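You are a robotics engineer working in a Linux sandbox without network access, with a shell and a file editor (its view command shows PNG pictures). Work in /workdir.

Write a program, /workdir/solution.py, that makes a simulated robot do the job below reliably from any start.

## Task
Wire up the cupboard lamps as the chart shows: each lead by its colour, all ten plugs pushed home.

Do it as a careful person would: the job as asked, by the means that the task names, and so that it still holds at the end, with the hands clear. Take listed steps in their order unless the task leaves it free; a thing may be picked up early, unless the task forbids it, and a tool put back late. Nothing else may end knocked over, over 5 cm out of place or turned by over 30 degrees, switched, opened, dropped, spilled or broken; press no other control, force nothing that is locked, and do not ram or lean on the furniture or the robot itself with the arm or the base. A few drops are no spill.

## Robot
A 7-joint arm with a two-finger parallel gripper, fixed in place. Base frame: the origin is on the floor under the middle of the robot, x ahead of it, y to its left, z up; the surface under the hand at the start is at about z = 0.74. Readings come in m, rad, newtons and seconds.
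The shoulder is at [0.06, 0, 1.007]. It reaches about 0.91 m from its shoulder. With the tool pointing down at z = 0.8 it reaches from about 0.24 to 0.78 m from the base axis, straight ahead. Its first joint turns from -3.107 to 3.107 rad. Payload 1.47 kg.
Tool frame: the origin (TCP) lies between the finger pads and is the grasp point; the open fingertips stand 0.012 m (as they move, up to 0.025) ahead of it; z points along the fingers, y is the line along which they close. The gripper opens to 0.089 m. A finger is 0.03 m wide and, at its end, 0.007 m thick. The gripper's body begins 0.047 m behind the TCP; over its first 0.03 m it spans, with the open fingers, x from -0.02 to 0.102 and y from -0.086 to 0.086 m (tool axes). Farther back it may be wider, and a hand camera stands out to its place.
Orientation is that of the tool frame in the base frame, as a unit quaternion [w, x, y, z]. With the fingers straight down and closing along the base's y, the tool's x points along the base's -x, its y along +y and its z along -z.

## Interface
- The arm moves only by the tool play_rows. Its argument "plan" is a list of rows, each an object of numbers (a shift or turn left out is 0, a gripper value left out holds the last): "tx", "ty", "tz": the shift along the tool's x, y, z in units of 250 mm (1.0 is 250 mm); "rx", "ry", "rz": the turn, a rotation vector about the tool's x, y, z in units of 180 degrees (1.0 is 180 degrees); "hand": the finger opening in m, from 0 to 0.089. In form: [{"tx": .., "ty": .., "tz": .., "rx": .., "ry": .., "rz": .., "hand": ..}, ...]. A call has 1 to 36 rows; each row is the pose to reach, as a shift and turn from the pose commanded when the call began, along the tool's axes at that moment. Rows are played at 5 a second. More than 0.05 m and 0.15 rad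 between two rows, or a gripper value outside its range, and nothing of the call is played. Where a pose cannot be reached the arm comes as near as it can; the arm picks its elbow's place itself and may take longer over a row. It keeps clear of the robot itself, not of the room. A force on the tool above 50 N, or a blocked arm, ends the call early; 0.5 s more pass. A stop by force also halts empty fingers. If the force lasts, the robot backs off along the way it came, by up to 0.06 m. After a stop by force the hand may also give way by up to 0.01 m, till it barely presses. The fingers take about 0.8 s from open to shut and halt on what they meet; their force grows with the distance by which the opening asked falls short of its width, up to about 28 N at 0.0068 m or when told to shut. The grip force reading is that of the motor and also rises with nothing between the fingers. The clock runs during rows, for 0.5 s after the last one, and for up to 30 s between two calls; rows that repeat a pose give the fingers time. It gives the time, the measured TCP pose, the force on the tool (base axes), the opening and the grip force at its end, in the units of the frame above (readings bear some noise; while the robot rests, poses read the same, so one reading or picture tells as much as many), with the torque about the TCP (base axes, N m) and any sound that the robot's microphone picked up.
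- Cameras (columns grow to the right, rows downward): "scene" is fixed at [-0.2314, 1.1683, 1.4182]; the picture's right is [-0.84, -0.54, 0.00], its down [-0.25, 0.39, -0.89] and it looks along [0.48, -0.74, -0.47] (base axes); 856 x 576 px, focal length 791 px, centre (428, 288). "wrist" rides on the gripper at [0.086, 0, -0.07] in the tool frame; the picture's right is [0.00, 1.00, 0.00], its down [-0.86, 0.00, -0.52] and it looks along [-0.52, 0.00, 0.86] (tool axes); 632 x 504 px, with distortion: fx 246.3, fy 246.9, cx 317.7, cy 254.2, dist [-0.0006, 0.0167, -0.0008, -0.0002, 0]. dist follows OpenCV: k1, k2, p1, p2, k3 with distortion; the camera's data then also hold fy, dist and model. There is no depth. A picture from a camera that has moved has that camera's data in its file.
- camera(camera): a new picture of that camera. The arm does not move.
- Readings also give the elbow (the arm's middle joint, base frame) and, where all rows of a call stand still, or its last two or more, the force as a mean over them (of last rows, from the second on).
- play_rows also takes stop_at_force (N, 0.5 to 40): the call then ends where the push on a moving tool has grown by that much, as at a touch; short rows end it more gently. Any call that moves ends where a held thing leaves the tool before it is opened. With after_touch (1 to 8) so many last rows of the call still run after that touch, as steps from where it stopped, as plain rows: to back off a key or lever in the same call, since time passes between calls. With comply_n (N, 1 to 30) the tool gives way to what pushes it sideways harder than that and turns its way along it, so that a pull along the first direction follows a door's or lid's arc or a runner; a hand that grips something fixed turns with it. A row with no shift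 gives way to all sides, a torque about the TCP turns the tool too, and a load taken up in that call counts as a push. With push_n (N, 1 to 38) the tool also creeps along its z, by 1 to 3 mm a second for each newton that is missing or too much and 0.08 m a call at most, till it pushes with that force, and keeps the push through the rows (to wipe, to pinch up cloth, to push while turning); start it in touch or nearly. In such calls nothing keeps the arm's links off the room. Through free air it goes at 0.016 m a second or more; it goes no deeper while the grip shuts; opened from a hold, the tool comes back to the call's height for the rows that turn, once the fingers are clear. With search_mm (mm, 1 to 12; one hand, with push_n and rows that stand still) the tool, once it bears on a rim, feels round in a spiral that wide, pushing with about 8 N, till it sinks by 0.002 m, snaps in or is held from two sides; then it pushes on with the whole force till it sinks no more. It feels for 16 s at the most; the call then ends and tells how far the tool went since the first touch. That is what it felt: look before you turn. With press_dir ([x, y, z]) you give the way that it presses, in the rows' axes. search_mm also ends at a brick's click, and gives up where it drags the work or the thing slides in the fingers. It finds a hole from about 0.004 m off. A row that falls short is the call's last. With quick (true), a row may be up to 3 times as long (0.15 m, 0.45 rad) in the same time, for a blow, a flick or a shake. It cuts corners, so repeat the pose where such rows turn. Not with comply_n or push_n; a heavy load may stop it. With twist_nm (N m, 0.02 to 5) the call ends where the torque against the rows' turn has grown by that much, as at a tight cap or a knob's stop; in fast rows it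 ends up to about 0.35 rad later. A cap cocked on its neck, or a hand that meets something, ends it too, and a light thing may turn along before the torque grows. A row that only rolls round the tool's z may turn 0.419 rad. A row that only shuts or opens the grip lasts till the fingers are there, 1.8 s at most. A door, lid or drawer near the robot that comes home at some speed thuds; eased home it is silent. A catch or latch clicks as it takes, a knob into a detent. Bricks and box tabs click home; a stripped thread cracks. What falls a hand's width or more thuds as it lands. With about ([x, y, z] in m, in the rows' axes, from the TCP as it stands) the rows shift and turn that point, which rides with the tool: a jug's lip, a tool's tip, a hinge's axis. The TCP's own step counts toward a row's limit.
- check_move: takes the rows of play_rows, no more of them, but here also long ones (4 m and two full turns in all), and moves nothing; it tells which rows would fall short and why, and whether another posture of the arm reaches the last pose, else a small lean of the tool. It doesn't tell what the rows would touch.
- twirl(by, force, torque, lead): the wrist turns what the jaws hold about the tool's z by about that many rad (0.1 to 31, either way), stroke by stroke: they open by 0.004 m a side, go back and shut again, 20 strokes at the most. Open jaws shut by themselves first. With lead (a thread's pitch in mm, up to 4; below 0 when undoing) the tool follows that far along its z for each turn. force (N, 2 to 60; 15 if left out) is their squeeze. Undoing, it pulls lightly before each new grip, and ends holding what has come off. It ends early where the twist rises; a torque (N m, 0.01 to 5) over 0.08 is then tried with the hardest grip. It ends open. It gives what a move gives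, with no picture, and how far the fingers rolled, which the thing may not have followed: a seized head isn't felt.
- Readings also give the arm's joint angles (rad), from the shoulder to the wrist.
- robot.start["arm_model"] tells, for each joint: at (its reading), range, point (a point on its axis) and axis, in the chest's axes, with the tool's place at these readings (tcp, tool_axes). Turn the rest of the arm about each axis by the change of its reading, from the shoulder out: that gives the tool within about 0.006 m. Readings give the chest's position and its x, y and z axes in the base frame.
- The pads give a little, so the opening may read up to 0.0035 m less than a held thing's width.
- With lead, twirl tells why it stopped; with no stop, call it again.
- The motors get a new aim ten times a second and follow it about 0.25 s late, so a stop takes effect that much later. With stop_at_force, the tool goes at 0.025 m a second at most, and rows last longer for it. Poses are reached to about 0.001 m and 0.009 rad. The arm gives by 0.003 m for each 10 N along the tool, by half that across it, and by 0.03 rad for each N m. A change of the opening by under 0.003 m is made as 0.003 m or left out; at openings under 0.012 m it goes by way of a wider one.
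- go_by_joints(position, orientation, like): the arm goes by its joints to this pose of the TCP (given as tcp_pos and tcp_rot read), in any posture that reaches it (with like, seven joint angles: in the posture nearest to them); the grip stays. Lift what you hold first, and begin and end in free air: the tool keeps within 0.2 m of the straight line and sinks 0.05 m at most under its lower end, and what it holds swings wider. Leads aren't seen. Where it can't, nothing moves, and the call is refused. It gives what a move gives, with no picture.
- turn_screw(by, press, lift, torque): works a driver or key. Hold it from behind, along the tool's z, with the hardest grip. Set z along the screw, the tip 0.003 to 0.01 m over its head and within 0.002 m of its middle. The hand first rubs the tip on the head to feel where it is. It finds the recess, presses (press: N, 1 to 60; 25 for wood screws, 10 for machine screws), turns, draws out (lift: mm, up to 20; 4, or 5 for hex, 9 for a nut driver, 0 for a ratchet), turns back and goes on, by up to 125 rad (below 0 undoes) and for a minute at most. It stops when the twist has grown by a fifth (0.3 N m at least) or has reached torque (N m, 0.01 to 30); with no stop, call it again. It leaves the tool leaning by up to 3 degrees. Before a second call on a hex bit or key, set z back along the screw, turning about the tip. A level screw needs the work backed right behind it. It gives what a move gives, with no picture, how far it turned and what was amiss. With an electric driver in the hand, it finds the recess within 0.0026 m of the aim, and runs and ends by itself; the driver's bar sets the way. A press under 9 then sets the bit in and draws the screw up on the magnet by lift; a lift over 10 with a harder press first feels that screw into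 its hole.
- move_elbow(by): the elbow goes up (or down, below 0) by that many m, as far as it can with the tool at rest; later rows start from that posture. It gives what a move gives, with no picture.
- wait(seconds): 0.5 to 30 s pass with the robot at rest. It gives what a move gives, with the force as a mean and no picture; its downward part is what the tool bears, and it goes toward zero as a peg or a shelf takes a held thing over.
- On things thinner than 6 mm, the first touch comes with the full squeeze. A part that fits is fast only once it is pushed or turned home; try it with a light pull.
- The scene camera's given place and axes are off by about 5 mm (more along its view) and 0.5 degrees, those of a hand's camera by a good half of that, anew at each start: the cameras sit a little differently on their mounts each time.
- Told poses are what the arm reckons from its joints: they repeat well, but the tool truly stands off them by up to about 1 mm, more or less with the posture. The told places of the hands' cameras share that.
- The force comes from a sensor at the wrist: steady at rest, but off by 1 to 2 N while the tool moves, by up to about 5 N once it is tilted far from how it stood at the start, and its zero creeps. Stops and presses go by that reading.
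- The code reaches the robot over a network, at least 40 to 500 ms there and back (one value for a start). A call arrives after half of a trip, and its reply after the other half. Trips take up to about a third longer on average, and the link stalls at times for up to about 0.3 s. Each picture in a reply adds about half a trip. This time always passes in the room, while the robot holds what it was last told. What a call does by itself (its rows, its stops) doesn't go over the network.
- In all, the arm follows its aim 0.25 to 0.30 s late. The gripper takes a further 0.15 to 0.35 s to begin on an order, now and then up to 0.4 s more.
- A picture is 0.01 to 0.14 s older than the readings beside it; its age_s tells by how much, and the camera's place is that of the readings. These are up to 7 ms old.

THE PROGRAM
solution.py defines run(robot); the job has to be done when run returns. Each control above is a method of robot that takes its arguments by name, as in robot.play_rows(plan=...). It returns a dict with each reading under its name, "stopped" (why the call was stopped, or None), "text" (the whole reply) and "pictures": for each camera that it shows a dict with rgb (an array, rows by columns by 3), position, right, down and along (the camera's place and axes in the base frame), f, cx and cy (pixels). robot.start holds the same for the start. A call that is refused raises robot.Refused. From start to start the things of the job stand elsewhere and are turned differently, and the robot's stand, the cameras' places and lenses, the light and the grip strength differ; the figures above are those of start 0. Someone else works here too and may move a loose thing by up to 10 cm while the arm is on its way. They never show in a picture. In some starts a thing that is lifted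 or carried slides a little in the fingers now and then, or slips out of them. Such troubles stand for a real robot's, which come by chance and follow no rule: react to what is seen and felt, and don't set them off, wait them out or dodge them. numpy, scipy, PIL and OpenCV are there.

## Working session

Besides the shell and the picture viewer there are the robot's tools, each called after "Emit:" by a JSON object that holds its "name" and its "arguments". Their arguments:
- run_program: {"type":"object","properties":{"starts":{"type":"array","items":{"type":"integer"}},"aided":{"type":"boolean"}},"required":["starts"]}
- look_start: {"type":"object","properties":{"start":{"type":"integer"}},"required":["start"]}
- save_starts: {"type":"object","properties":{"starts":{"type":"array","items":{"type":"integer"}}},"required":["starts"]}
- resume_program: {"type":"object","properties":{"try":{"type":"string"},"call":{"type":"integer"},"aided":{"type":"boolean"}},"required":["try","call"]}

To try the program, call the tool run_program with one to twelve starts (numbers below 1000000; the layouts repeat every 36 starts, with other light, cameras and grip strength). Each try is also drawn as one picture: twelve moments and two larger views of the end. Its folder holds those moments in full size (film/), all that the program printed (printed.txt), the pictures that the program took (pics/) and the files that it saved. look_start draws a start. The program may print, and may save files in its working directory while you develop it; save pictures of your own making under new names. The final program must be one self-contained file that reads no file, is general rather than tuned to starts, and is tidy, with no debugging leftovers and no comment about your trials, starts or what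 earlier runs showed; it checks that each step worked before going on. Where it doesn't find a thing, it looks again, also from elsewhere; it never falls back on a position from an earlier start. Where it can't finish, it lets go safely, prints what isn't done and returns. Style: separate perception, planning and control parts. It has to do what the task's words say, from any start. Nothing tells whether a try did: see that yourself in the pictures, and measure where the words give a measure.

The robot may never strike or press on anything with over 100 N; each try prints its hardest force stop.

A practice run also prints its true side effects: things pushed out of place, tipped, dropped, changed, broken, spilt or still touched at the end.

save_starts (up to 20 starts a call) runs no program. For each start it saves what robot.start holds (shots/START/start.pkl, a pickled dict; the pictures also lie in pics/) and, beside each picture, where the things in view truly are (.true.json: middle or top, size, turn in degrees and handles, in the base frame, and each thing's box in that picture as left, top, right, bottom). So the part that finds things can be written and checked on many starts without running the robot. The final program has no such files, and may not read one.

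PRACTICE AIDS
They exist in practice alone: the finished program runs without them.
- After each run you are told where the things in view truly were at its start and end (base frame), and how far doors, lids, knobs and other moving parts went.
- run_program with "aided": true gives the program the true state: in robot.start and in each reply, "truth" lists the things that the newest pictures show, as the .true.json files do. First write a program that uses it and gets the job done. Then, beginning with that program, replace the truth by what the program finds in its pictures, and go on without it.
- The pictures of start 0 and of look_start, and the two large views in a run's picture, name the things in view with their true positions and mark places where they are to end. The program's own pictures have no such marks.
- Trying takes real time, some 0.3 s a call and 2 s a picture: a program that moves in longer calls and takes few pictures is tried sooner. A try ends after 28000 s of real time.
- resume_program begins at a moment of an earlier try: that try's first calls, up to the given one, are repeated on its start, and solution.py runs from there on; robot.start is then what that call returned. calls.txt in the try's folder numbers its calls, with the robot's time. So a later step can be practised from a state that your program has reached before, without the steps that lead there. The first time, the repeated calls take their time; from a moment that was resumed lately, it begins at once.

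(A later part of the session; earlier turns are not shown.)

```bash
cd /workdir && cat src/20_bench.py src/30_plugs.py
```

```text
# ======================================================================================
# Perception: rail, sockets, table and chart
# ======================================================================================

def match_on_table(views, images, masks, around, spans, z, pattern, pattern_spans, step=0.004):
    """Find a pattern(x, y) on a level plane, turned by up to 20 degrees from the frame `around`.

    Returns the pattern's frame and the correlation.
    """
    xs, ys = (np.arange(a, b, step) for a, b in spans)
    px, py = (np.arange(a, b, step) for a, b in pattern_spans)
    template = blur(pattern(*np.meshgrid(px, py)), 0.8)
    full_contrast = ((template - template.mean(axis=(0, 1))) ** 2).sum()
    middle = np.array([xs.mean(), ys.mean(), 0])
    best = None, -1.0

    def trial(angle):
        frame = around.offset(middle, (0, 0, angle)).offset(-middle)
        picture, _ = mosaic(views, images, masks, grid(frame, xs, ys, z))
        contrast = cv2.matchTemplate(picture, template, cv2.TM_CCOEFF) / full_contrast
        scores = np.nan_to_num(cv2.matchTemplate(picture, template, cv2.TM_CCOEFF_NORMED)) * ramp(contrast, 0.1, 0.3)
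        row, column = peak(scores)
        return frame.offset((xs[0] + column * step - px[0], ys[0] + row * step - py[0], 0)), scores.max()

    angle = 0.0
    for reach, count in ((20, 11), (2, 5), (0.5, 3)):
        for candidate in angle + np.radians(np.linspace(-reach, reach, count)):
            found = trial(candidate)
            if found[1] > best[1]:
                best, angle = found, candidate
    return best


def find_rail(views):
    """The rail's frame, to a few mm: a pale strip on the wood with one dark and five bright units."""
    def pattern(x, y):
        strip = between(x, *RAIL_SPAN) & between(y, -0.003, 0.083)
        shade = -0.2 * strip
        for index, (a, b, _) in enumerate(UNITS):
            shade[between(x, a, b) & between(y, 0, UNIT_DEPTH)] = 0.3 if index else -0.6
        return np.dstack([strip, shade])

    images = [blur(np.dstack([np.clip(view.paleness, 0, 1), np.clip(view.relative[..., 2], -0.7, 0.4)]), 1.5)
              for view in views]
    frame, score = match_on_table(
        views, images, [view.open_sight for view in views], level_frame(0, 0, TABLE_Z, -np.pi / 2),
        ((-0.92, 0.56), (0.22, 0.95)), 0.052, pattern, ((-0.16, 0.75), (-0.04, 0.125)))
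    return frame if score > 0.5 else None


def spot_sockets(view, rail, slack):
    """(socket index, pixel) of each socket's ring that the view shows within `slack` of its expected place."""
    step, half = 0.00035, 24
    radius = np.hypot(*np.meshgrid(*[np.arange(-half, half + 1) * step] * 2))
    shifts = int(slack / step)
    offsets = np.arange(-half - shifts, half + shifts + 1) * step
    grey = view.rgb.astype(np.float32).mean(axis=2)
    found = []
    for index, along in enumerate(SOCKETS.values()):
        face = rail.offset((along, 0, SOCKET_HEIGHT), (np.pi / 2, 0, 0))
        sight = face.into(view.camera.p)
        if np.linalg.norm(sight) > 0.26 or unit(sight)[2] < 0.35:
            continue
        if view.sample(view.open_sight, grid(face, [-0.008, 0.008], [-0.008, 0.008])).min() < 1:
            continue
        ring, housing = (0.75, 1.0) if index else (1.0, 0.3)
        template = blur(np.select([radius < 0.0033, radius < 0.0074], [0.0, ring], housing), 1.5)
        scores = cv2.matchTemplate(view.sample(grey, grid(face, offsets, offsets)), template, cv2.TM_CCOEFF_NORMED)
        place = peak(scores) - shifts
        if scores.max() > 0.88 and np.abs(place).max() < shifts - 1:
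            found.append((index, view.project(face.out([place[1] * step, place[0] * step, 0]))))
    return found


def fit_sockets(views, rail, mount):
    """Refine the rail's frame and the camera's mount so that all socket sightings agree.

    Returns both, and whether the sightings bear the result out.
    """
    places = np.array([(along, 0, SOCKET_HEIGHT) for along in SOCKETS.values()])
    spread = np.array([0.02, 0.02, 0.0007, 0.05] + [0.004] * 3 + [0.008] * 3)
    start, x = rail, np.r_[np.zeros(4), mount]
    for slack in (0.016, 0.014, 0.004):
        sightings = [(view, spot_sockets(view.renewed(x[4:]), rail, slack)) for view in views]
        sightings = [(view, [i for i, _ in seen], np.array([px for _, px in seen])) for view, seen in sightings if seen]
        if len(sightings) < 3:
            return start, mount, False

        def errors(x):
            sockets = start.offset(x[:3], (0, 0, x[3])).out(places)
            misses = [view.project(sockets[indices], view.told.offset(x[4:7], x[7:])) - pixels
                      for view, indices, pixels in sightings]
            return np.r_[np.concatenate(misses).ravel() / 0.5, x / spread]

        fit = least_squares(errors, x, x_scale=spread, loss="soft_l1")
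        x = fit.x
        rail = start.offset(x[:3], (0, 0, x[3]))
    seen = {index for _, indices, _ in sightings for index in indices}
    sound = len(seen) >= 6 and len(sightings) > 0.7 * len(views) and np.median(np.abs(fit.fun[:-len(x)])) < 1.2
    return rail.shifted(UP * (TABLE_Z - rail.p[2])), x[4:], sound


def find_table(views, bench):
    """The corners of the table top in the rail frame, as far as the wood can be seen to go."""
    step = 0.004
    xs, ys = np.arange(-0.36, 0.96, step), np.arange(-0.36, -0.02, step)
    tones, seen = mosaic(views, [blur(view.tones, 1.5) for view in views], [view.open_sight for view in views],
                         grid(bench.rail, xs, ys))
    near = seen & between(xs, *RAIL_SPAN) & between(ys, -0.12, -0.03)[:, None]
    usual = np.median(tones[near], axis=0)
    wood = seen & (tones[..., 1] > 0.68 * usual[1]) & (tones[..., 0] > 0.55 * usual[0])

    def edge(is_wood, places):
        return places[np.argmax(np.cumsum(is_wood - 0.5))]

    columns = between(xs, *RAIL_SPAN)
    front = edge((wood[:, columns].sum(axis=1) / np.maximum(seen[:, columns].sum(axis=1), 1))[::-1], ys[::-1])
    share = wood[ys > front].sum(axis=0) / np.maximum(seen[ys > front].sum(axis=0), 1)
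    left, right = edge(share[xs < 0][::-1], xs[xs < 0][::-1]), edge(share[xs > 0], xs[xs > 0])
    return (left, front), (right, bench.top[1][1])


def find_chart(views, bench):
    """The frame of the chart's foot: a straight pale edge behind the rail."""
    def pattern(x, y):
        return (np.abs(x) < CHART_WIDTH / 2) & (y > 0)

    images = [np.clip(view.paleness, 0, 1) * (1 - view.evidence["blue"]) * ramp(view.relative[..., 2], -0.5, -0.15)
              for view in views]
    frame, score = match_on_table(
        views, images, [view.open_sight & (view.rail_range > 5) for view in views], bench.rail,
        ((-0.3, 0.9), (0.05, 0.4)), 0.002, pattern, ((-0.25, 0.25), (-0.028, 0.024)), step=0.003)
    return frame if score > 0.6 else None


INKS = {"black": (0.82, 0.82, 0.8), "grey": (0.36, 0.33, 0.28), "red": (0.2, 0.8, 0.78),
        "yellow": (0.0, 0.2, 0.8), "blue": (0.82, 0.6, 0.2)}  # the share of red, green and blue light they take


def read_chart(view, sheet):
    """For each colour, the two sockets that the chart joins with it; None if it can't be read.

    The chart draws the terminals side by side in the order of the sockets, each with its lead below it.
    """
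    points = grid(sheet, np.arange(-0.19, 0.2, 0.001), np.arange(0.11, 0.21, 0.001))
    picture = blur(view.sample(view.rgb, points), 0.6)
    paper = blur(cv2.morphologyEx(picture, cv2.MORPH_CLOSE, np.ones((31, 31), np.uint8)), 3)
    names = [colour for colour in COLOURS for _ in range(2)]
    votes = Counter()
    for row in 1 - picture / np.maximum(paper, 1):
        strength = row.max(axis=1)
        strokes, count = label(strength > 0.2)
        if count == len(SOCKETS):
            inks = np.array([row[np.argmax(strength * (strokes == i + 1))] for i in range(count)])
            misfit = np.linalg.norm(inks[:, None] - [INKS[name] for name in names], axis=2)
            terminals, choices = linear_sum_assignment(misfit)
            if misfit[terminals, choices].max() < 0.45:
                votes[tuple(names[i] for i in choices)] += 1
    if not votes or max(votes.values()) < max(6, 0.8 * sum(votes.values())):
        return None
    colours = max(votes, key=votes.get)
    return {colour: [socket for socket, c in zip(SOCKETS, colours) if c == colour] for colour in COLOURS}


PRINT_STEP = 0.002


def chart_print(view, sheet):
    """The lines and letters on and round the chart's face, laid flat."""
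    points = grid(sheet, np.arange(-0.31, 0.31, PRINT_STEP), np.arange(-0.05, 0.355, PRINT_STEP))
    level = np.log(np.maximum(view.sample(view.rgb.min(axis=2), points), 20))
    return blur(np.minimum(cv2.morphologyEx(level, cv2.MORPH_BLACKHAT, np.ones((7, 7), np.uint8)), 0.7), 2)


def chart_shift(before, now):
    """How far the chart has slid along its foot between two prints; None if too little of it shows."""
    rows, columns = int(0.055 / PRINT_STEP), int(0.105 / PRINT_STEP)
    scores = cv2.matchTemplate(now, before[rows:-rows, columns:-columns], cv2.TM_CCOEFF_NORMED)
    return (peak(scores)[1] - columns) * PRINT_STEP if scores.max() > 0.2 else None


# ======================================================================================
# Perception: plugs and cords
# ======================================================================================

@dataclass
class Plug:
    colour: str
    frame: Frame
    match: float  # how well the pictures agree with it, 0 to 1


@dataclass
class Pinch:
    """A cord that runs in under the chart's foot and comes out at its side."""
    colour: str
    along: float  # where it crosses the foot
    cord: list  # frames on its stretch in front of the chart, from the foot outwards


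def round_part(*rings):
    """Corners of a round part along the plug's axis, from (x, radius) pairs."""
    angles = np.linspace(0, 2 * np.pi, 10, endpoint=False)
    return np.array([(x, radius * np.cos(a), radius * np.sin(a)) for x, radius in rings for a in angles])


PLUG_BODY = np.array(list(product((-PLUG_FRONT, PLUG_FRONT), *[(-PLUG_HALF, PLUG_HALF)] * 2)))
PLUG_BOOT = round_part((-PLUG_FRONT, 0.0042), (PLUG_TAIL, 0.0028))
PLUG_BARREL = round_part((PLUG_FRONT, 0.00275), (PLUG_TIP, 0.00275))
CORD_ROOT = round_part((PLUG_TAIL, 0.003), (PLUG_TAIL - 0.012, 0.007))


def hull_distance(corners, pixels):
    """Signed distance of pixels from the convex hull of projected corners."""
    hull = corners[cv2.convexHull(corners.astype(np.float32), returnPoints=False)[:, 0]]
    edges = np.roll(hull, -1, axis=0) - hull
    normals = edges[:, ::-1] * [1, -1] / (np.linalg.norm(edges, axis=1, keepdims=True) + 1e-9)
    return (pixels @ normals.T - (hull * normals).sum(axis=1)).max(axis=1)


def plug_distance(view, frame, pixels, parts=(PLUG_BODY, PLUG_BOOT)):
    return np.min([hull_distance(view.project(frame.out(part)), pixels) for part in parts], axis=0)


def pixels_around(view, frame, margin):
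    """The pixels (x, y) of the picture in a box round the plug."""
    corners = view.project(frame.out(np.r_[PLUG_BODY, PLUG_BARREL, CORD_ROOT]))
    low = np.clip(corners.min(axis=0) - margin, 0, view.shape[::-1]).astype(int)
    high = np.clip(corners.max(axis=0) + margin, 0, view.shape[::-1]).astype(int)
    return np.mgrid[low[0]:high[0], low[1]:high[1]].reshape(2, -1).T


def outline_samples(view, colour, frame, band):
    """The telling pixels within a band (m) of the plug's outline, and the evidence in them."""
    width = band * view.focal[0] / np.linalg.norm(frame.p - view.camera.p)
    pixels = pixels_around(view, frame, width)
    if len(pixels):
        gap = plug_distance(view, frame, pixels)
        vague = (plug_distance(view, frame, pixels, (PLUG_BARREL, CORD_ROOT)) < 1.5) & (gap > -1.5)
        telling = view.telling(colour, frame.p)[pixels[:, 1], pixels[:, 0]]
        pixels = pixels[(np.abs(gap) < width) & ~vague & telling]
    return pixels, view.evidence[colour][pixels[:, 1], pixels[:, 0]]


def fit_plug(views, colour, guess, spread=(0.01, 0.01, 0.0003, 0.01, 0.01, 0.4)):
    """Fit a plug's outline in all views; `spread` is how far the guess may be off along and about its axes."""
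    spread = np.r_[spread, 0.4]
    x = np.zeros(7)  # shift, turn, and how many pixels the outline looks too wide
    for band, softness in ((0.007, 3.0), (0.005, 1.5), (0.003, 1.2)):
        samples = [(view, *outline_samples(view, colour, guess.offset(x[:3], x[3:6]), band)) for view in views]
        samples = [sample for sample in samples if len(sample[1]) > 30]
        if not samples:
            return Plug(colour, guess, 0.0)

        def errors(x):
            frame = guess.offset(x[:3], x[3:6])
            misses = [0.5 - 0.5 * np.tanh((plug_distance(view, frame, pixels) - x[6]) / softness) - seen
                      for view, pixels, seen in samples]
            return np.r_[np.concatenate(misses), 0.5 * x / spread]

        x = least_squares(lambda u: errors(u * spread), x / spread, xtol=1e-3, ftol=1e-3, max_nfev=20).x * spread
    frame = guess.offset(x[:3], x[3:6])
    return Plug(colour, frame, agreement(views, colour, frame))


def mean_over(views, images, masks, frame, xs, ys, z=0.0):
    """The mean of the images on a patch of the plug's frame, or nan where too little of it shows."""
    values, seen = mosaic(views, images, masks, grid(frame, xs, ys, z))
    return float(values[seen].mean()) if seen.mean() > 0.3 else np.nan


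def agreement(views, colour, frame):
    """How much of the plug's body shows its colour, less what spills out at its sides."""
    inside, outside = [], []
    for view in views:
        pixels = pixels_around(view, frame, 8)
        distance = np.linalg.norm(frame.p - view.camera.p)
        pixels = pixels[view.telling(colour, frame.p)[pixels[:, 1], pixels[:, 0]]]
        if len(pixels):
            gap = plug_distance(view, frame, pixels) * distance / view.focal[0]
            seen = view.evidence[colour][pixels[:, 1], pixels[:, 0]]
            inside.extend(seen[gap < -0.001])
            outside.extend(seen[between(gap, 0.0015, 0.004)])
    return float(np.mean(inside) - np.mean(outside)) if len(inside) > 40 and len(outside) > 20 else 0.0


def shade_of(views, frame):
    """Black or grey, by how dark the plug's body and boot are; None for a shadow, which keeps the wood's hue."""
    images, masks = [view.darkness for view in views], [view.on_table for view in views]
    patch = np.linspace(-0.012, 0.012, 9), np.linspace(-0.005, 0.005, 5)
    if mean_over(views, [np.clip(view.paleness, -1, 2) for view in views], masks, frame, *patch) < 0.3:
        return None
    body = mean_over(views, images, masks, frame, *patch)
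    boot = mean_over(views, images, masks, frame, np.linspace(-0.024, -0.016, 5), np.linspace(-0.001, 0.001, 3))
    return "black" if np.nan_to_num(body, nan=boot) + np.nan_to_num(boot, nan=body) > 0.9 else "grey"


def cord_follows(views, colour, frame):
    """How surely a cord of this colour leaves the plug's tail, -1 to 1; below 0 it leaves at the front."""
    images = [view.evidence[colour] for view in views]
    masks = [view.telling(colour, frame.p) for view in views]

    def unbroken(way):
        points = grid(frame, way * np.linspace(0.016, 0.04, 17), np.linspace(-0.005, 0.005, 11), -0.001)
        values, seen = mosaic(views, images, masks, points)
        across = np.where(seen.all(axis=0), values[..., 0].max(axis=0), 0.5)
        return np.minimum.accumulate(np.minimum(1.5 * across, 1)).mean()

    return unbroken(-1) - unbroken(1)


def identify_plug(views, colour, guess):
    """Fit a plug near the guess, either way round, and tell black from grey and from a shadow."""
    fits = [fit_plug(views, colour, frame) for frame in (guess, guess.offset(rotvec=(0, 0, np.pi)))]
    plug = max(fits, key=lambda fit: fit.match + 0.3 * cord_follows(views, colour, fit.frame))
    if colour in ("black", "grey"):
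        shade = shade_of(views, plug.frame)
        if shade is None:
            return Plug(colour, plug.frame, 0.0)
        if shade != colour:
            plug = fit_plug(views, shade, plug.frame)
    plug.match += 0.3 * min(cord_follows(views, colour, plug.frame) - 0.5, 0.0)
    return plug


class TableMap:
    """The evidence of each colour, seen from above, over a patch of the table."""

    STEP = 0.0015

    def __init__(self, views, frame, x_span, y_span, height):
        self.views, self.frame = views, frame
        self.xs, self.ys = np.arange(*x_span, self.STEP), np.arange(*y_span, self.STEP)
        self.points = grid(frame, self.xs, self.ys, height)
        self.layers = {colour: self._layer(colour, [view.evidence[colour] for view in views]) for colour in COLOURS}

    def _layer(self, colour, images):
        return mosaic(self.views, images, [view.telling(colour) for view in self.views], self.points)[0][..., 0]

    def taken(self, but=None):
        """The points of the table on which something lies, but for the lead of one colour."""
        dark = self._layer("black", [view.darkness for view in self.views]) > 0.38
        layers = dict(self.layers, black=self.layers["black"] * dark,
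                      grey=self.layers["grey"] * ~maximum_filter(dark, 5))
        return self.points[np.max([layers[colour] for colour in COLOURS if colour != but], axis=0) > 0.35]

    def plug_guesses(self, colour):
        """Frames of the blobs that have a plug's size, best first."""
        offsets = np.arange(-14, 15) * self.STEP
        x, y = np.meshgrid(offsets, offsets)
        angles = np.radians(np.arange(0, 180, 10))
        scores = []
        for angle in angles:
            along, across = np.abs(x * np.cos(angle) + y * np.sin(angle)), np.abs(y * np.cos(angle) - x * np.sin(angle))
            body, beside = (along < 0.014) & (across < 0.0055), (along < 0.018) & between(across, 0.0085, 0.012)
            kernel = body / body.sum() - 0.6 * beside / beside.sum()
            scores.append(cv2.filter2D(self.layers[colour], -1, kernel.astype(np.float32)))
        best, turned = np.max(scores, axis=0), np.argmax(scores, axis=0)
        best = best + 0.02 * blur(best, 3)
        peaks = np.argwhere((best == maximum_filter(best, 11)) & (best > 0.52))
        peaks = sorted(map(tuple, peaks), key=lambda peak: -best[peak])
        return [Frame(np.r_[self.points[peak][:2], TABLE_Z + PLUG_HALF], self.frame.R @ turn([0, 0, angles[turned[peak]]]))
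                for peak in peaks]


def find_plugs(table_map, loose):
    """The plugs on the map; `loose` tells how many of each colour are not in a socket."""
    plugs = []
    for colour in sorted({"black" if colour == "grey" else colour for colour in loose if loose[colour]}):
        for guess in table_map.plug_guesses(colour)[:12]:
            views = sorted(table_map.views, key=lambda view: np.linalg.norm(view.camera.p - guess.p))[:3]
            plugs.append(identify_plug(views, colour, guess))
    distinct = []
    for plug in sorted(plugs, key=lambda plug: -plug.match):
        if (plug.match > 0.5 and sum(other.colour == plug.colour for other in distinct) < loose[plug.colour]
                and all(plug_box(other.frame).distance(plug.frame.p) > 0.002 for other in distinct)):
            distinct.append(plug)
    return distinct


def find_pinch(views, chart, colour):
    """Where the chart pinches the cord of this colour; None if it doesn't."""
    images, masks = [view.evidence[colour] for view in views], [view.telling(colour) for view in views]

    def cord_at(xs, ys):
        """The cord's foremost place (chart frame) at each of these x where it shows."""
        shows = mosaic(views, images, masks, grid(chart, xs, ys, 0.002))[0][..., 0] > 0.4
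        return np.c_[xs, ys[shows.argmax(axis=0)] + 0.001][shows.any(axis=0)]

    half = CHART_WIDTH / 2
    for side in (-1, 1):
        beside = cord_at(side * (half + np.array([0.014, 0.016, 0.018])), np.arange(-0.06, CHART_BASE, 0.001))
        before = cord_at(side * np.arange(0.0, half, 0.001), np.array([-0.014, -0.012]))
        if len(beside) > 1 and len(before) > 1:
            a, b = before[-1], np.median(beside, axis=0)
            along = a[0] + (b[0] - a[0]) * a[1] / min(a[1] - b[1], -1e-6)
            if side * along < half - 0.003:
                line = cord_at(along - side * np.arange(0.07, 0.24, 0.01), np.arange(-0.09, -0.006, 0.001))
                cord = [chart.offset((*place, 0), (0, 0, heading(last - onward)))
                        for last, place, onward in zip(line, line[2:], line[4:])]
                return Pinch(colour, along, cord)
    return None


def socket_gap(views, bench, socket):
    """How far the plug in a socket stands out from home; None if no plug of its colour shows there."""
    seat = bench.seat(socket)
    views = sorted(views, key=lambda view: np.linalg.norm(view.camera.p - seat.p))[:2]
    plug = fit_plug(views, bench.plugged[socket], seat.offset((-0.002, 0, 0)), (0.005, 0.0005, 0.0005, 0.1, 0.01, 0.01))
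    gap = -seat.into(plug.frame.p)[0]
    return max(gap, 0.0) if plug.match > 0.4 and gap < PLUG_TIP - PLUG_FRONT else None
```

```bash
cd /workdir && cat src/40_plan.py src/50_work.py
```

```text
# ======================================================================================
# Planning: the arm's reach and the hand's room
# ======================================================================================

FINGERS_DOWN = np.diag([1.0, -1.0, -1.0])
CAMERA_PLACE = np.array([0.086, 0.0, -0.07])
CAMERA_TILT = np.radians(31)


def tool_axes(yaw, roll=0.0, pitch=0.0):
    """Fingers down with the camera's side towards `yaw`; a pitch leans the fingers that way."""
    return turn([0, 0, yaw]) @ turn([roll, 0, 0]) @ turn([0, -pitch, 0]) @ FINGERS_DOWN


class Kinematics:
    """The arm's joints, solved with the elbow up over the line from the shoulder to the wrist."""

    FREE = [0, 1, 3, 4, 5, 6]

    def __init__(self, start):
        model = start["arm_model"]
        chest = Frame(np.array(start["chest position"]), np.array(start["chest axes"]).T)
        self.zero = np.array(model["at"])
        self.points, self.axes = chest.out(model["point"]), unit(np.array(model["axis"]) @ chest.R.T)
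        axes = Rotation.from_matrix(chest.R @ np.array(model["tool_axes"]).T).as_matrix()
        self.tool = Frame(chest.out(model["tcp"]), axes)
        self.shoulder = self.points[1]
        self.limits = np.array(model["range"]) + [0.05, -0.05]
        self.limits[3, 0] = 0.68  # the elbow stays bent
        self.limits[5, 0] = 0.12  # the wrist stays bent

    def bearing(self, point):
        return np.arctan2(point[1] - self.shoulder[1], point[0] - self.shoulder[0])

    def forward(self, joints):
        moved, points, axes = Frame(np.zeros(3), np.eye(3)), [], []
        for point, axis, change in zip(self.points, self.axes, joints - self.zero):
            points.append(moved.out(point))
            axes.append(moved.R @ axis)
            rotation = turn(axis * change)
            moved = moved @ Frame(point - rotation @ point, rotation)
        return moved @ self.tool, np.array(points), np.array(axes)

    def solve(self, pose):
        """Joint angles for this tool pose, or None if it is out of easy reach."""
        if np.linalg.norm(pose.out([0, 0, -0.247]) - self.shoulder) > 0.73:
            return None
        _, _, _, yaw, _, _ = self.coordinates(pose)
        bearing = self.bearing(pose.p)
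        joints = np.array([bearing, 0, 0, 2.0, 0, 1.1, np.clip(bearing - yaw, -3.0, 3.0)])
        for _ in range(25):
            tool, points, axes = self.forward(joints)
            error = np.r_[pose.p - tool.p, 0.3 * tool.R @ turn_between(tool.R, pose.R)]
            if np.linalg.norm(error) < 3e-4:
                return joints if np.all(between(joints, *self.limits.T)) else None
            jacobian = np.r_[np.cross(axes, tool.p - points).T, 0.3 * axes.T][:, self.FREE]
            change = jacobian.T @ np.linalg.solve(jacobian @ jacobian.T + 1e-4 * np.eye(6), error)
            joints[self.FREE] += change * min(1.0, 0.5 / np.abs(change).max())
        return None

    def coordinates(self, pose):
        """Place, yaw, roll and pitch; between two of these the last joint never meets its end."""
        yaw, roll, pitch = Rotation.from_matrix(pose.R @ FINGERS_DOWN).as_euler("ZXY")
        bearing = self.bearing(pose.p)
        return np.r_[pose.p, bearing + wrap(yaw - bearing), roll, -pitch]

    def blend(self, a, b, shares):
        """Poses on the way from a to b."""
        first, last = self.coordinates(a), self.coordinates(b)
        return [Frame(c[:3], tool_axes(*c[3:])) for c in first + np.outer(shares, last - first)]


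@lru_cache(maxsize=1)
def hand_points():
    """Points all over the gripper's surface, densest on the fingers."""
    points = []
    for part in hand_parts(OPENING):
        count = 7 if part[:, 2].max() > 0 else 5
        shares = np.linspace(0, 1, count)
        for level in shares:
            a, b, c, d = part[:4] + level * (part[4:] - part[:4])
            for u, v in product(shares, repeat=2):
                if level == 0 or u in (0, 1) or v in (0, 1):
                    points.append((1 - v) * (a + u * (b - a)) + v * (d + u * (c - d)))
    return np.array(points)


def clearance(poses, boxes):
    """The least distance of the gripper from the boxes, over these poses."""
    points = np.concatenate([pose.out(hand_points()) for pose in poses])
    return min((box.distance(points).min() for box in boxes), default=np.inf)


def plan_view(kinematics, boxes, eye, target, yaws):
    """A tool pose with the camera at or near the eye and the target in open sight, or None.

    `yaws` are the preferred directions of the camera's side of the hand.
    """
    eye, target = np.array(eye, float), np.array(target, float)
    outward = kinematics.bearing(eye)
    easy = kinematics.shoulder + 0.5 * np.array([np.cos(outward), np.sin(outward), 0])
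    for give in (0.0, 0.03, 0.06, 0.1, 0.15):
        place = eye + give * unit(np.r_[(easy - eye)[:2], 1e-6]) + UP * give / 2
        for yaw, pitch in product([*yaws, outward], (0.0, 0.25, 0.5, 0.75, 1.0, 1.25, -0.25)):
            axes = tool_axes(yaw, 0, pitch)
            pose = Frame(place - axes @ CAMERA_PLACE, axes)
            back, side, ahead = (target - place) @ axes @ turn([0, -CAMERA_TILT, 0]) * [-1, 1, 1]
            if not (between(back, -0.72 * ahead, 0.0) and abs(side) < 0.95 * ahead):
                continue
            if (pose.out(hand_points())[:, 2].min() > TABLE_Z + 0.05
                    and clearance([pose], boxes) > 0.015 and kinematics.solve(pose) is not None):
                return pose
    return None


def raised(pose, height):
    return pose.shifted(UP * max(0.0, height - pose.p[2]))


def swing_is_free(kinematics, bench, joints, goal):
    """Whether the hand stays clear when all joints turn evenly from these angles to those of the goal."""
    last = kinematics.solve(goal)
    if last is None:
        return False
    poses = [kinematics.forward(angles)[0] for angles in np.linspace(joints, last, 15)]
    lowest = min(pose.out(hand_points())[:, 2].min() for pose in poses)
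    return lowest > TABLE_Z + 0.075 and clearance(poses, bench.boxes()) > 0.025


def plan_travel(kinematics, bench, start, goal):
    """Waypoints that take the empty hand from one pose to another, over the rail and round the chart."""
    def free(route):
        poses = [pose for a, b in zip([start] + route, route) for pose in kinematics.blend(a, b, np.linspace(0, 1, 7))]
        return clearance(poses, bench.boxes()) >= min(0.015, at_ends - 0.001)

    at_ends = clearance([start, goal], bench.boxes())
    low = TABLE_Z + 0.085
    routes = [[raised(start, height), raised(goal, height), goal] for height in (low, low + 0.05)]
    if bench.rail is not None:
        def over_rail(pose):
            along, depth, _ = bench.rail.into(pose.p)
            return raised(pose, low + 0.06).shifted(-bench.rail.R[:, 1] * max(0.0, depth - 0.02))
        routes.append([raised(start, low + 0.06), over_rail(start), over_rail(goal), raised(goal, low + 0.06), goal])
    return next(filter(free, routes), routes[-1])


# ======================================================================================
# Planning: grasps, the order of work and where loose ends are laid
# ======================================================================================

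STANDOFF = 0.016  # how far from home a plug waits in front of its socket
CARRY = 0.04  # how far above the sockets it is carried
HOVER = 0.055  # how far the hand stands back from a grasp
BEND = 0.035  # radius with which a cord droops
LEANS = [(0, 0), (0.18, 0), (0.32, 0), (0, 0.13), (0, -0.13), (0.2, 0.15), (0.2, -0.15), (0, 0.24), (0, -0.24),
         (-0.2, 0), (0.32, 0.24), (0.32, -0.24), (-0.2, 0.24), (-0.2, -0.24), (0.5, 0), (-0.4, 0)]  # pitch, roll


@dataclass
class Grasp:
    tool: Frame  # where the jaws close
    held: Frame  # the plug in the tool's frame
    cost: float

    def hover(self):
        return self.tool.offset((0, 0, -HOVER))


@dataclass
class Landing:
    socket: str  # for the lead's first plug
    frame: Frame  # where its second plug is laid
    cost: float


@dataclass
class Route:
    """How a held plug gets to its socket: tool poses on which its cord may catch, and those that follow."""
    socket: str
    seat: Frame
    wary: list
    free: list


@dataclass
class Tug:
    poses: list  # in which a pinched cord is drawn ever farther
    way: float  # 1 if that drags the chart to its right, -1 to its left


@dataclass
class Rocking:
    """How a pinched cord is worked loose."""
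    grasp: Grasp
    tugs: tuple
    rest: Frame  # where the cord is let go, clear of the chart's corner


def fingertips():
    """The corners of the fingertips, open and shut on a plug."""
    return np.array([(x, side * (opening / 2 + out), fingertip_z(opening)) for x in (-0.015, 0.015)
                     for side in (-1, 1) for opening in (OPENING, 2 * PLUG_HALF) for out in (0, 0.007)])


def grasp_pose(frame, pitch, roll, floor):
    """The tool pose and the held plug's frame, with the fingers `floor` above the plug's underside.

    The fingers stay behind the plug's front, so that it can go all the way home.
    """
    yaw = heading(frame.R[:, 0])
    plug = Frame(frame.p, turn([0, 0, yaw]) @ turn([roll, 0, 0]))
    axes = tool_axes(yaw, roll, pitch)
    behind = 0.006 + 0.03 * max(0.0, -pitch)
    tool = Frame(plug.out([-behind, 0, 0]) - axes[:, 2] * fingertip_z(OPENING), axes)
    lowest = tool.out(fingertips())[:, 2].min()
    tool = tool.shifted(plug.R[:, 2] * (frame.p[2] - PLUG_HALF + floor - lowest) / np.cos(roll))
    return tool, tool.inverse() @ plug


def clutter(frame, taken):
    """The area (cm²) that other things take where the fingers come down beside a plug."""
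    along, across, _ = frame.into(taken).T
    return (between(along, -0.023, 0.011) & between(np.abs(across), 0.0095, 0.0195)).sum() * (100 * TableMap.STEP) ** 2


def before_seat(seat, held, back=STANDOFF, height=CARRY):
    """The tool pose with the held plug this far in front of and above its seat."""
    return seat.offset((-back, 0, 0)).shifted(UP * height) @ held.inverse()


def plan_insertion(kinematics, bench, socket, held):
    """The plug's frame when home, rolled as far as the arm's reach needs; None if it is out of reach."""
    for roll in (0, 0.12, -0.12, 0.24, -0.24, 0.36, -0.36, 0.5, -0.5):
        seat = bench.seat(socket).offset(rotvec=(roll, 0, 0))
        if all(kinematics.solve(pose) is not None for pose in (before_seat(seat, held, -0.004, 0.0), before_seat(seat, held))):
            return seat
    return None


def plan_grasp(kinematics, bench, frame, taken, others, sockets):
    """The most upright grasp of a lying plug that has room and that reaches one of the sockets, or None."""
    crowd = clutter(frame, taken)
    floor = 0.0045 if crowd > 0.12 else 0.001
    boxes = [plug_box(other.frame) for other in others if np.linalg.norm(other.frame.p - frame.p) > 0.008]
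    for pitch, roll in LEANS:
        tool, held = grasp_pose(frame, pitch, roll, floor if roll == 0 else min(floor, 0.003))
        grasp = Grasp(tool, held, 3 * abs(pitch) + 10 * abs(roll) + 2 * min(crowd, 1.5))
        way = [tool, tool.offset((0, 0, -0.025)), grasp.hover()]
        if (clearance(way, bench.boxes()) > 0.002 and clearance(way, boxes) > 0.0005
                and all(kinematics.solve(pose) is not None for pose in way[::2])
                and any(plan_insertion(kinematics, bench, socket, held) for socket in sockets)):
            return grasp
    return None


def plan_regrip(kinematics, bench, socket, gap):
    """The grasp of a plug that stands out of its socket by the gap, and that plug's frame when home; or None."""
    for pitch in (0.0, 0.18, 0.32):
        _, held = grasp_pose(bench.seat(socket), pitch, 0.0, 0.001)
        seat = plan_insertion(kinematics, bench, socket, held)
        if seat is not None:
            return Grasp(seat.offset((-gap, 0, 0)) @ held.inverse(), held, pitch), seat
    return None


def loop_distance(bench, colour, sockets, points):
    """How far points lie from the curve in which a lead will hang between its sockets."""
    a, b = sorted(SOCKETS[socket] for socket in sockets)
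    cord, span = LEAD_LENGTH[colour] + 2 * PLUG_TAIL, b - a
    sag = 0.5 * np.sqrt(max(cord ** 2 - span ** 2, 0.0))
    angles = np.linspace(0, np.pi, 40)
    curve = np.c_[a + span * (1 - np.cos(angles)) / 2, -0.038 - 0.7 * sag * np.sin(angles)]
    local = bench.rail.into(np.reshape(points, (-1, 3)))[:, :2]
    return np.linalg.norm(local[:, None] - curve, axis=2).min(axis=1)


def room_around(frame, taken):
    """How far the nearest other thing is from a plug lying here."""
    return plug_box(frame).distance(np.c_[taken[:, :2], np.full(len(taken), frame.p[2])]).min(initial=1.0)


def plan_landings(kinematics, bench, colour, sockets, taken, others):
    """The best places for a lead's second plug to wait in, while its first is in a socket."""
    options = []
    for (first, second), angle in product((sockets, sockets[::-1]), np.radians(np.arange(3, 62, 3))):
        side = np.sign(SOCKETS[second] - SOCKETS[first])

        def lying(root, slack, straightening):
            way, axis = (np.array([side * np.cos(a), -np.sin(a), 0]) for a in (angle, angle - straightening))
            place = np.array([SOCKETS[first], -root, PLUG_HALF]) + way * (LEAD_LENGTH[colour] - slack)
            return bench.rail.offset(place, (0, 0, heading(axis)))

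        laid, settled = lying(0.05, 0.04, 0.0), lying(0.072, 0.066, 0.2)  # the cord's bend at the socket shifts it
        rooms = np.array([room_around(settled, taken), -bench.rail.into(laid.p)[1] - 0.05,
                          bench.table_margin(settled.p) - 0.02])
        if rooms[1:].min() > 0.01:
            crowd = sum(np.exp(-plug_box(settled).distance(other.frame.p) / 0.025) for other in others)
            options.append((np.exp(-rooms / 0.022).sum() + 3 * crowd, first, second, laid, settled))
    landings = []
    for cost, first, second, laid, settled in sorted(options, key=lambda option: option[0]):
        if sum(landing.socket == first for landing in landings) < 4:
            grasp = plan_grasp(kinematics, bench, settled, taken[:0], [], [second])
            if grasp is not None and grasp.cost < 1.5:
                landings.append(Landing(first, laid, cost + 0.3 * grasp.cost))
    return sorted(landings, key=lambda landing: landing.cost)


def hanging(colour, spot, yaw, pitch):
    """The frame of a held plug when the tip of the lead's other plug hangs at the spot."""
    back = -PLUG_TAIL * np.cos(pitch) + BEND * (1 - np.sin(pitch))
    drop = LEAD_LENGTH[colour] - PLUG_TAIL * np.sin(pitch) + BEND * (np.cos(pitch) + pitch - np.pi / 2)
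    level = Frame(spot, turn([0, 0, yaw]))
    return level.offset((back, 0, drop), (0, -pitch, 0))


def passable(kinematics, bench, *way):
    """Whether the hand can go through these poses, clear of what stands on the bench."""
    poses = [pose for a, b in zip(way, way[1:]) for pose in kinematics.blend(a, b, np.linspace(1, 0.2, 5))]
    return all(kinematics.solve(pose) is not None for pose in poses) and clearance(poses, bench.boxes()) > 0.008


def plan_rocking(kinematics, bench, pinch):
    """How to walk a pinched cord along the chart's foot and out at its corner; or None.

    A steady pull only drags the chart. So the cord is taken close by, and tugged by turns up and beyond the corner
    and low and away from it.
    """
    chart, half, side, along = bench.chart, CHART_WIDTH / 2, np.sign(pinch.along), abs(pinch.along)
    tips = Frame(np.array([0, 0, fingertip_z(OPENING)]), FINGERS_DOWN)

    def leaning(frame, lean):
        """The tool pose with the fingertips at this frame, leaning away from the robot."""
        return Frame(frame.p, turn(-lean * turn(UP * kinematics.bearing(frame.p))[:, 1]) @ frame.R) @ tips.inverse()

    def stroke(origin, places):
        frames = [chart.offset((side * x, y, z), UP * np.pi * (side < 0)) for x, y, z in places]
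        options = ([leaning(frame, lean) for frame in frames] for lean in (0.0, 0.15, 0.3, 0.45, 0.6))
        return next((poses for poses in options if passable(kinematics, bench, origin, poses[0], poses[-1], origin)), None)

    for lean, spot in product((0.0, 0.12, 0.24), pinch.cord):
        grasp = Grasp(leaning(spot.shifted(UP * 0.009 * lean), lean), tips, lean)
        if kinematics.solve(grasp.tool) is None or clearance([grasp.tool], bench.boxes()) < 0.002:
            continue
        length = np.linalg.norm(spot.p - chart.out([pinch.along, 0, 0]))
        high = stroke(grasp.hover(), [(along + 0.6 * length + step, -0.005, 0.8 * length - 0.01)
                                      for step in np.arange(0.0, 0.1 + 2 * (half - along), 0.011)])
        low = high and stroke(high[0], [(along - length - step, -0.033, 0.02) for step in np.arange(0.0, 0.1, 0.011)])
        rest = low and stroke(low[-1], [(half + 0.04, -0.033, 0.012)])
        if rest:
            return Rocking(grasp, (Tug(high, side), Tug(low, -side)), rest[0])
    return None


def plan_lay(kinematics, bench, colour, start, held, tail, landings):
    """The route that lifts a lead clear, moves it over a landing and lays it out towards its socket; or None.

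    `tail` is where its other plug lies, if that is known.
    """
    free = partial(passable, kinematics, bench)
    behind_rail = tail is None or max(bench.rail.into(start.p)[1], bench.rail.into(tail)[1]) > 0
    if tail is None:
        tail = (start @ held).out([-LEAD_LENGTH[colour] / 2, 0, 0])
    along, depth, _ = bench.rail.into((2 * start.p + tail) / 3)
    if bench.rail.into(start.p)[1] > 0:
        origin = bench.rail.out([along, RAIL_DEPTH[1] + 0.04, 0.1])
    else:
        origin = bench.rail.out([along, np.clip(depth, bench.top[0][1] + 0.09, -0.08), 0.1 if behind_rail else 0.04])
    inward = unit((kinematics.shoulder - start.p) * [1, 1, 0])
    rises = [start.shifted(UP * up + inward * near) for near, up in product((0.0, 0.03), (0.05, 0.12))]
    rises += [Frame(rises[-1].p, tool_axes(kinematics.bearing(start.p), 0, 0.7))]
    rises = [rise for rise in rises if free(start, rise)]
    for landing in landings:
        seat = plan_insertion(kinematics, bench, landing.socket, held)
        spot = landing.frame.out([PLUG_TIP, 0, 0])
        stages = [origin, np.r_[spot[:2], origin[2]], spot]
        yaws = (heading(-landing.frame.R[:, 0]), heading(bench.rail.R[:, 1]), kinematics.bearing(spot), None)
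        for pitch, yaw in product((0, 0.5, 0.9, 1.3), yaws if seat else ()):
            hangs = [hanging(colour, stage, kinematics.bearing(stage) if yaw is None else yaw, pitch) @ held.inverse()
                     for stage in stages]
            if kinematics.solve(hangs[0]) is not None and free(*hangs, before_seat(seat, held)):
                for rise in rises:
                    if free(rise, hangs[0]):
                        return Route(landing.socket, seat, [rise, hangs[0]], [*hangs[1:], before_seat(seat, held)])
    return None


def plan_carry(kinematics, bench, socket, start, held):
    """The route of a lead's second plug to its socket, or None."""
    seat = plan_insertion(kinematics, bench, socket, held)
    if seat is None:
        return None
    goal = before_seat(seat, held)
    return Route(socket, seat, [raised(start, goal.p[2]), goal], [])


def plan_parking(kinematics, bench, socket, held, taken):
    """The tool pose at which a held plug lies on the table near a socket, with as much room as may be."""
    options = []
    for shift, depth in product(np.arange(-0.06, 0.061, 0.015), np.arange(0.055, 0.13, 0.015)):
        frame = bench.rail.offset((SOCKETS[socket] + shift, -depth, PLUG_HALF), (0, 0, np.pi / 2))
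        tool = frame @ held.inverse()
        awkward = clearance([tool], bench.boxes()) < 0.004 or kinematics.solve(tool) is None
        cost = np.exp(-room_around(frame, taken) / 0.015) + 3 * np.hypot(shift, depth - 0.07) + 10 * awkward
        options.append((cost, tool))
    return min(options, key=lambda option: option[0])[1]


class Chooser:
    """Picks the plug to take next, from those in sight, and plans its route."""

    def __init__(self, kinematics, bench, wiring, front, plugs):
        self.kinematics, self.bench, self.wiring, self.front, self.plugs = kinematics, bench, wiring, front, plugs
        self.planned = {}  # colour: landings

    def free_sockets(self, colour):
        return [socket for socket in self.wiring[colour] if socket not in self.bench.plugged]

    def landings(self, colour):
        if colour not in self.planned:
            others, taken = [plug for plug in self.plugs if plug.colour != colour], self.front.taken(but=colour)
            self.planned[colour] = plan_landings(self.kinematics, self.bench, colour, self.wiring[colour], taken, others)
        return self.planned[colour]

    def route(self, plug, start, held):
        """The route of this plug, lifted to the tool pose `start`; or None."""
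        sockets = self.free_sockets(plug.colour)
        if len(sockets) == 1:
            return plan_carry(self.kinematics, self.bench, sockets[0], start, held)
        tail = next((other.frame.p for other in self.plugs if other.colour == plug.colour and other is not plug), None)
        return plan_lay(self.kinematics, self.bench, plug.colour, start, held, tail, self.landings(plug.colour))

    def choose(self, candidates, taken, misses):
        """Begun leads come first, then short ones that have room to be laid and that will cover nothing."""
        ranked = []
        for plug in candidates:
            sockets = self.free_sockets(plug.colour)
            grasp = plan_grasp(self.kinematics, self.bench, plug.frame, taken, self.plugs, sockets)
            if grasp is None or (len(sockets) == 2 and not self.landings(plug.colour)):
                continue
            cost = grasp.cost + 3 * misses(plug) + 10 * max(0.72 - plug.match, 0.0)
            if len(sockets) == 2:
                others = [other.frame.p for other in self.plugs if other.colour != plug.colour]
                covered = (loop_distance(self.bench, plug.colour, sockets, others) < 0.025).sum()
                cost += 20 * LEAD_LENGTH[plug.colour] + 1.5 * covered + 2 * self.landings(plug.colour)[0].cost
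            ranked.append((cost, plug, grasp))
        for _, plug, grasp in sorted(ranked, key=lambda option: option[0]):
            if self.route(plug, grasp.hover(), grasp.held) is not None:
                return plug
        return None
```

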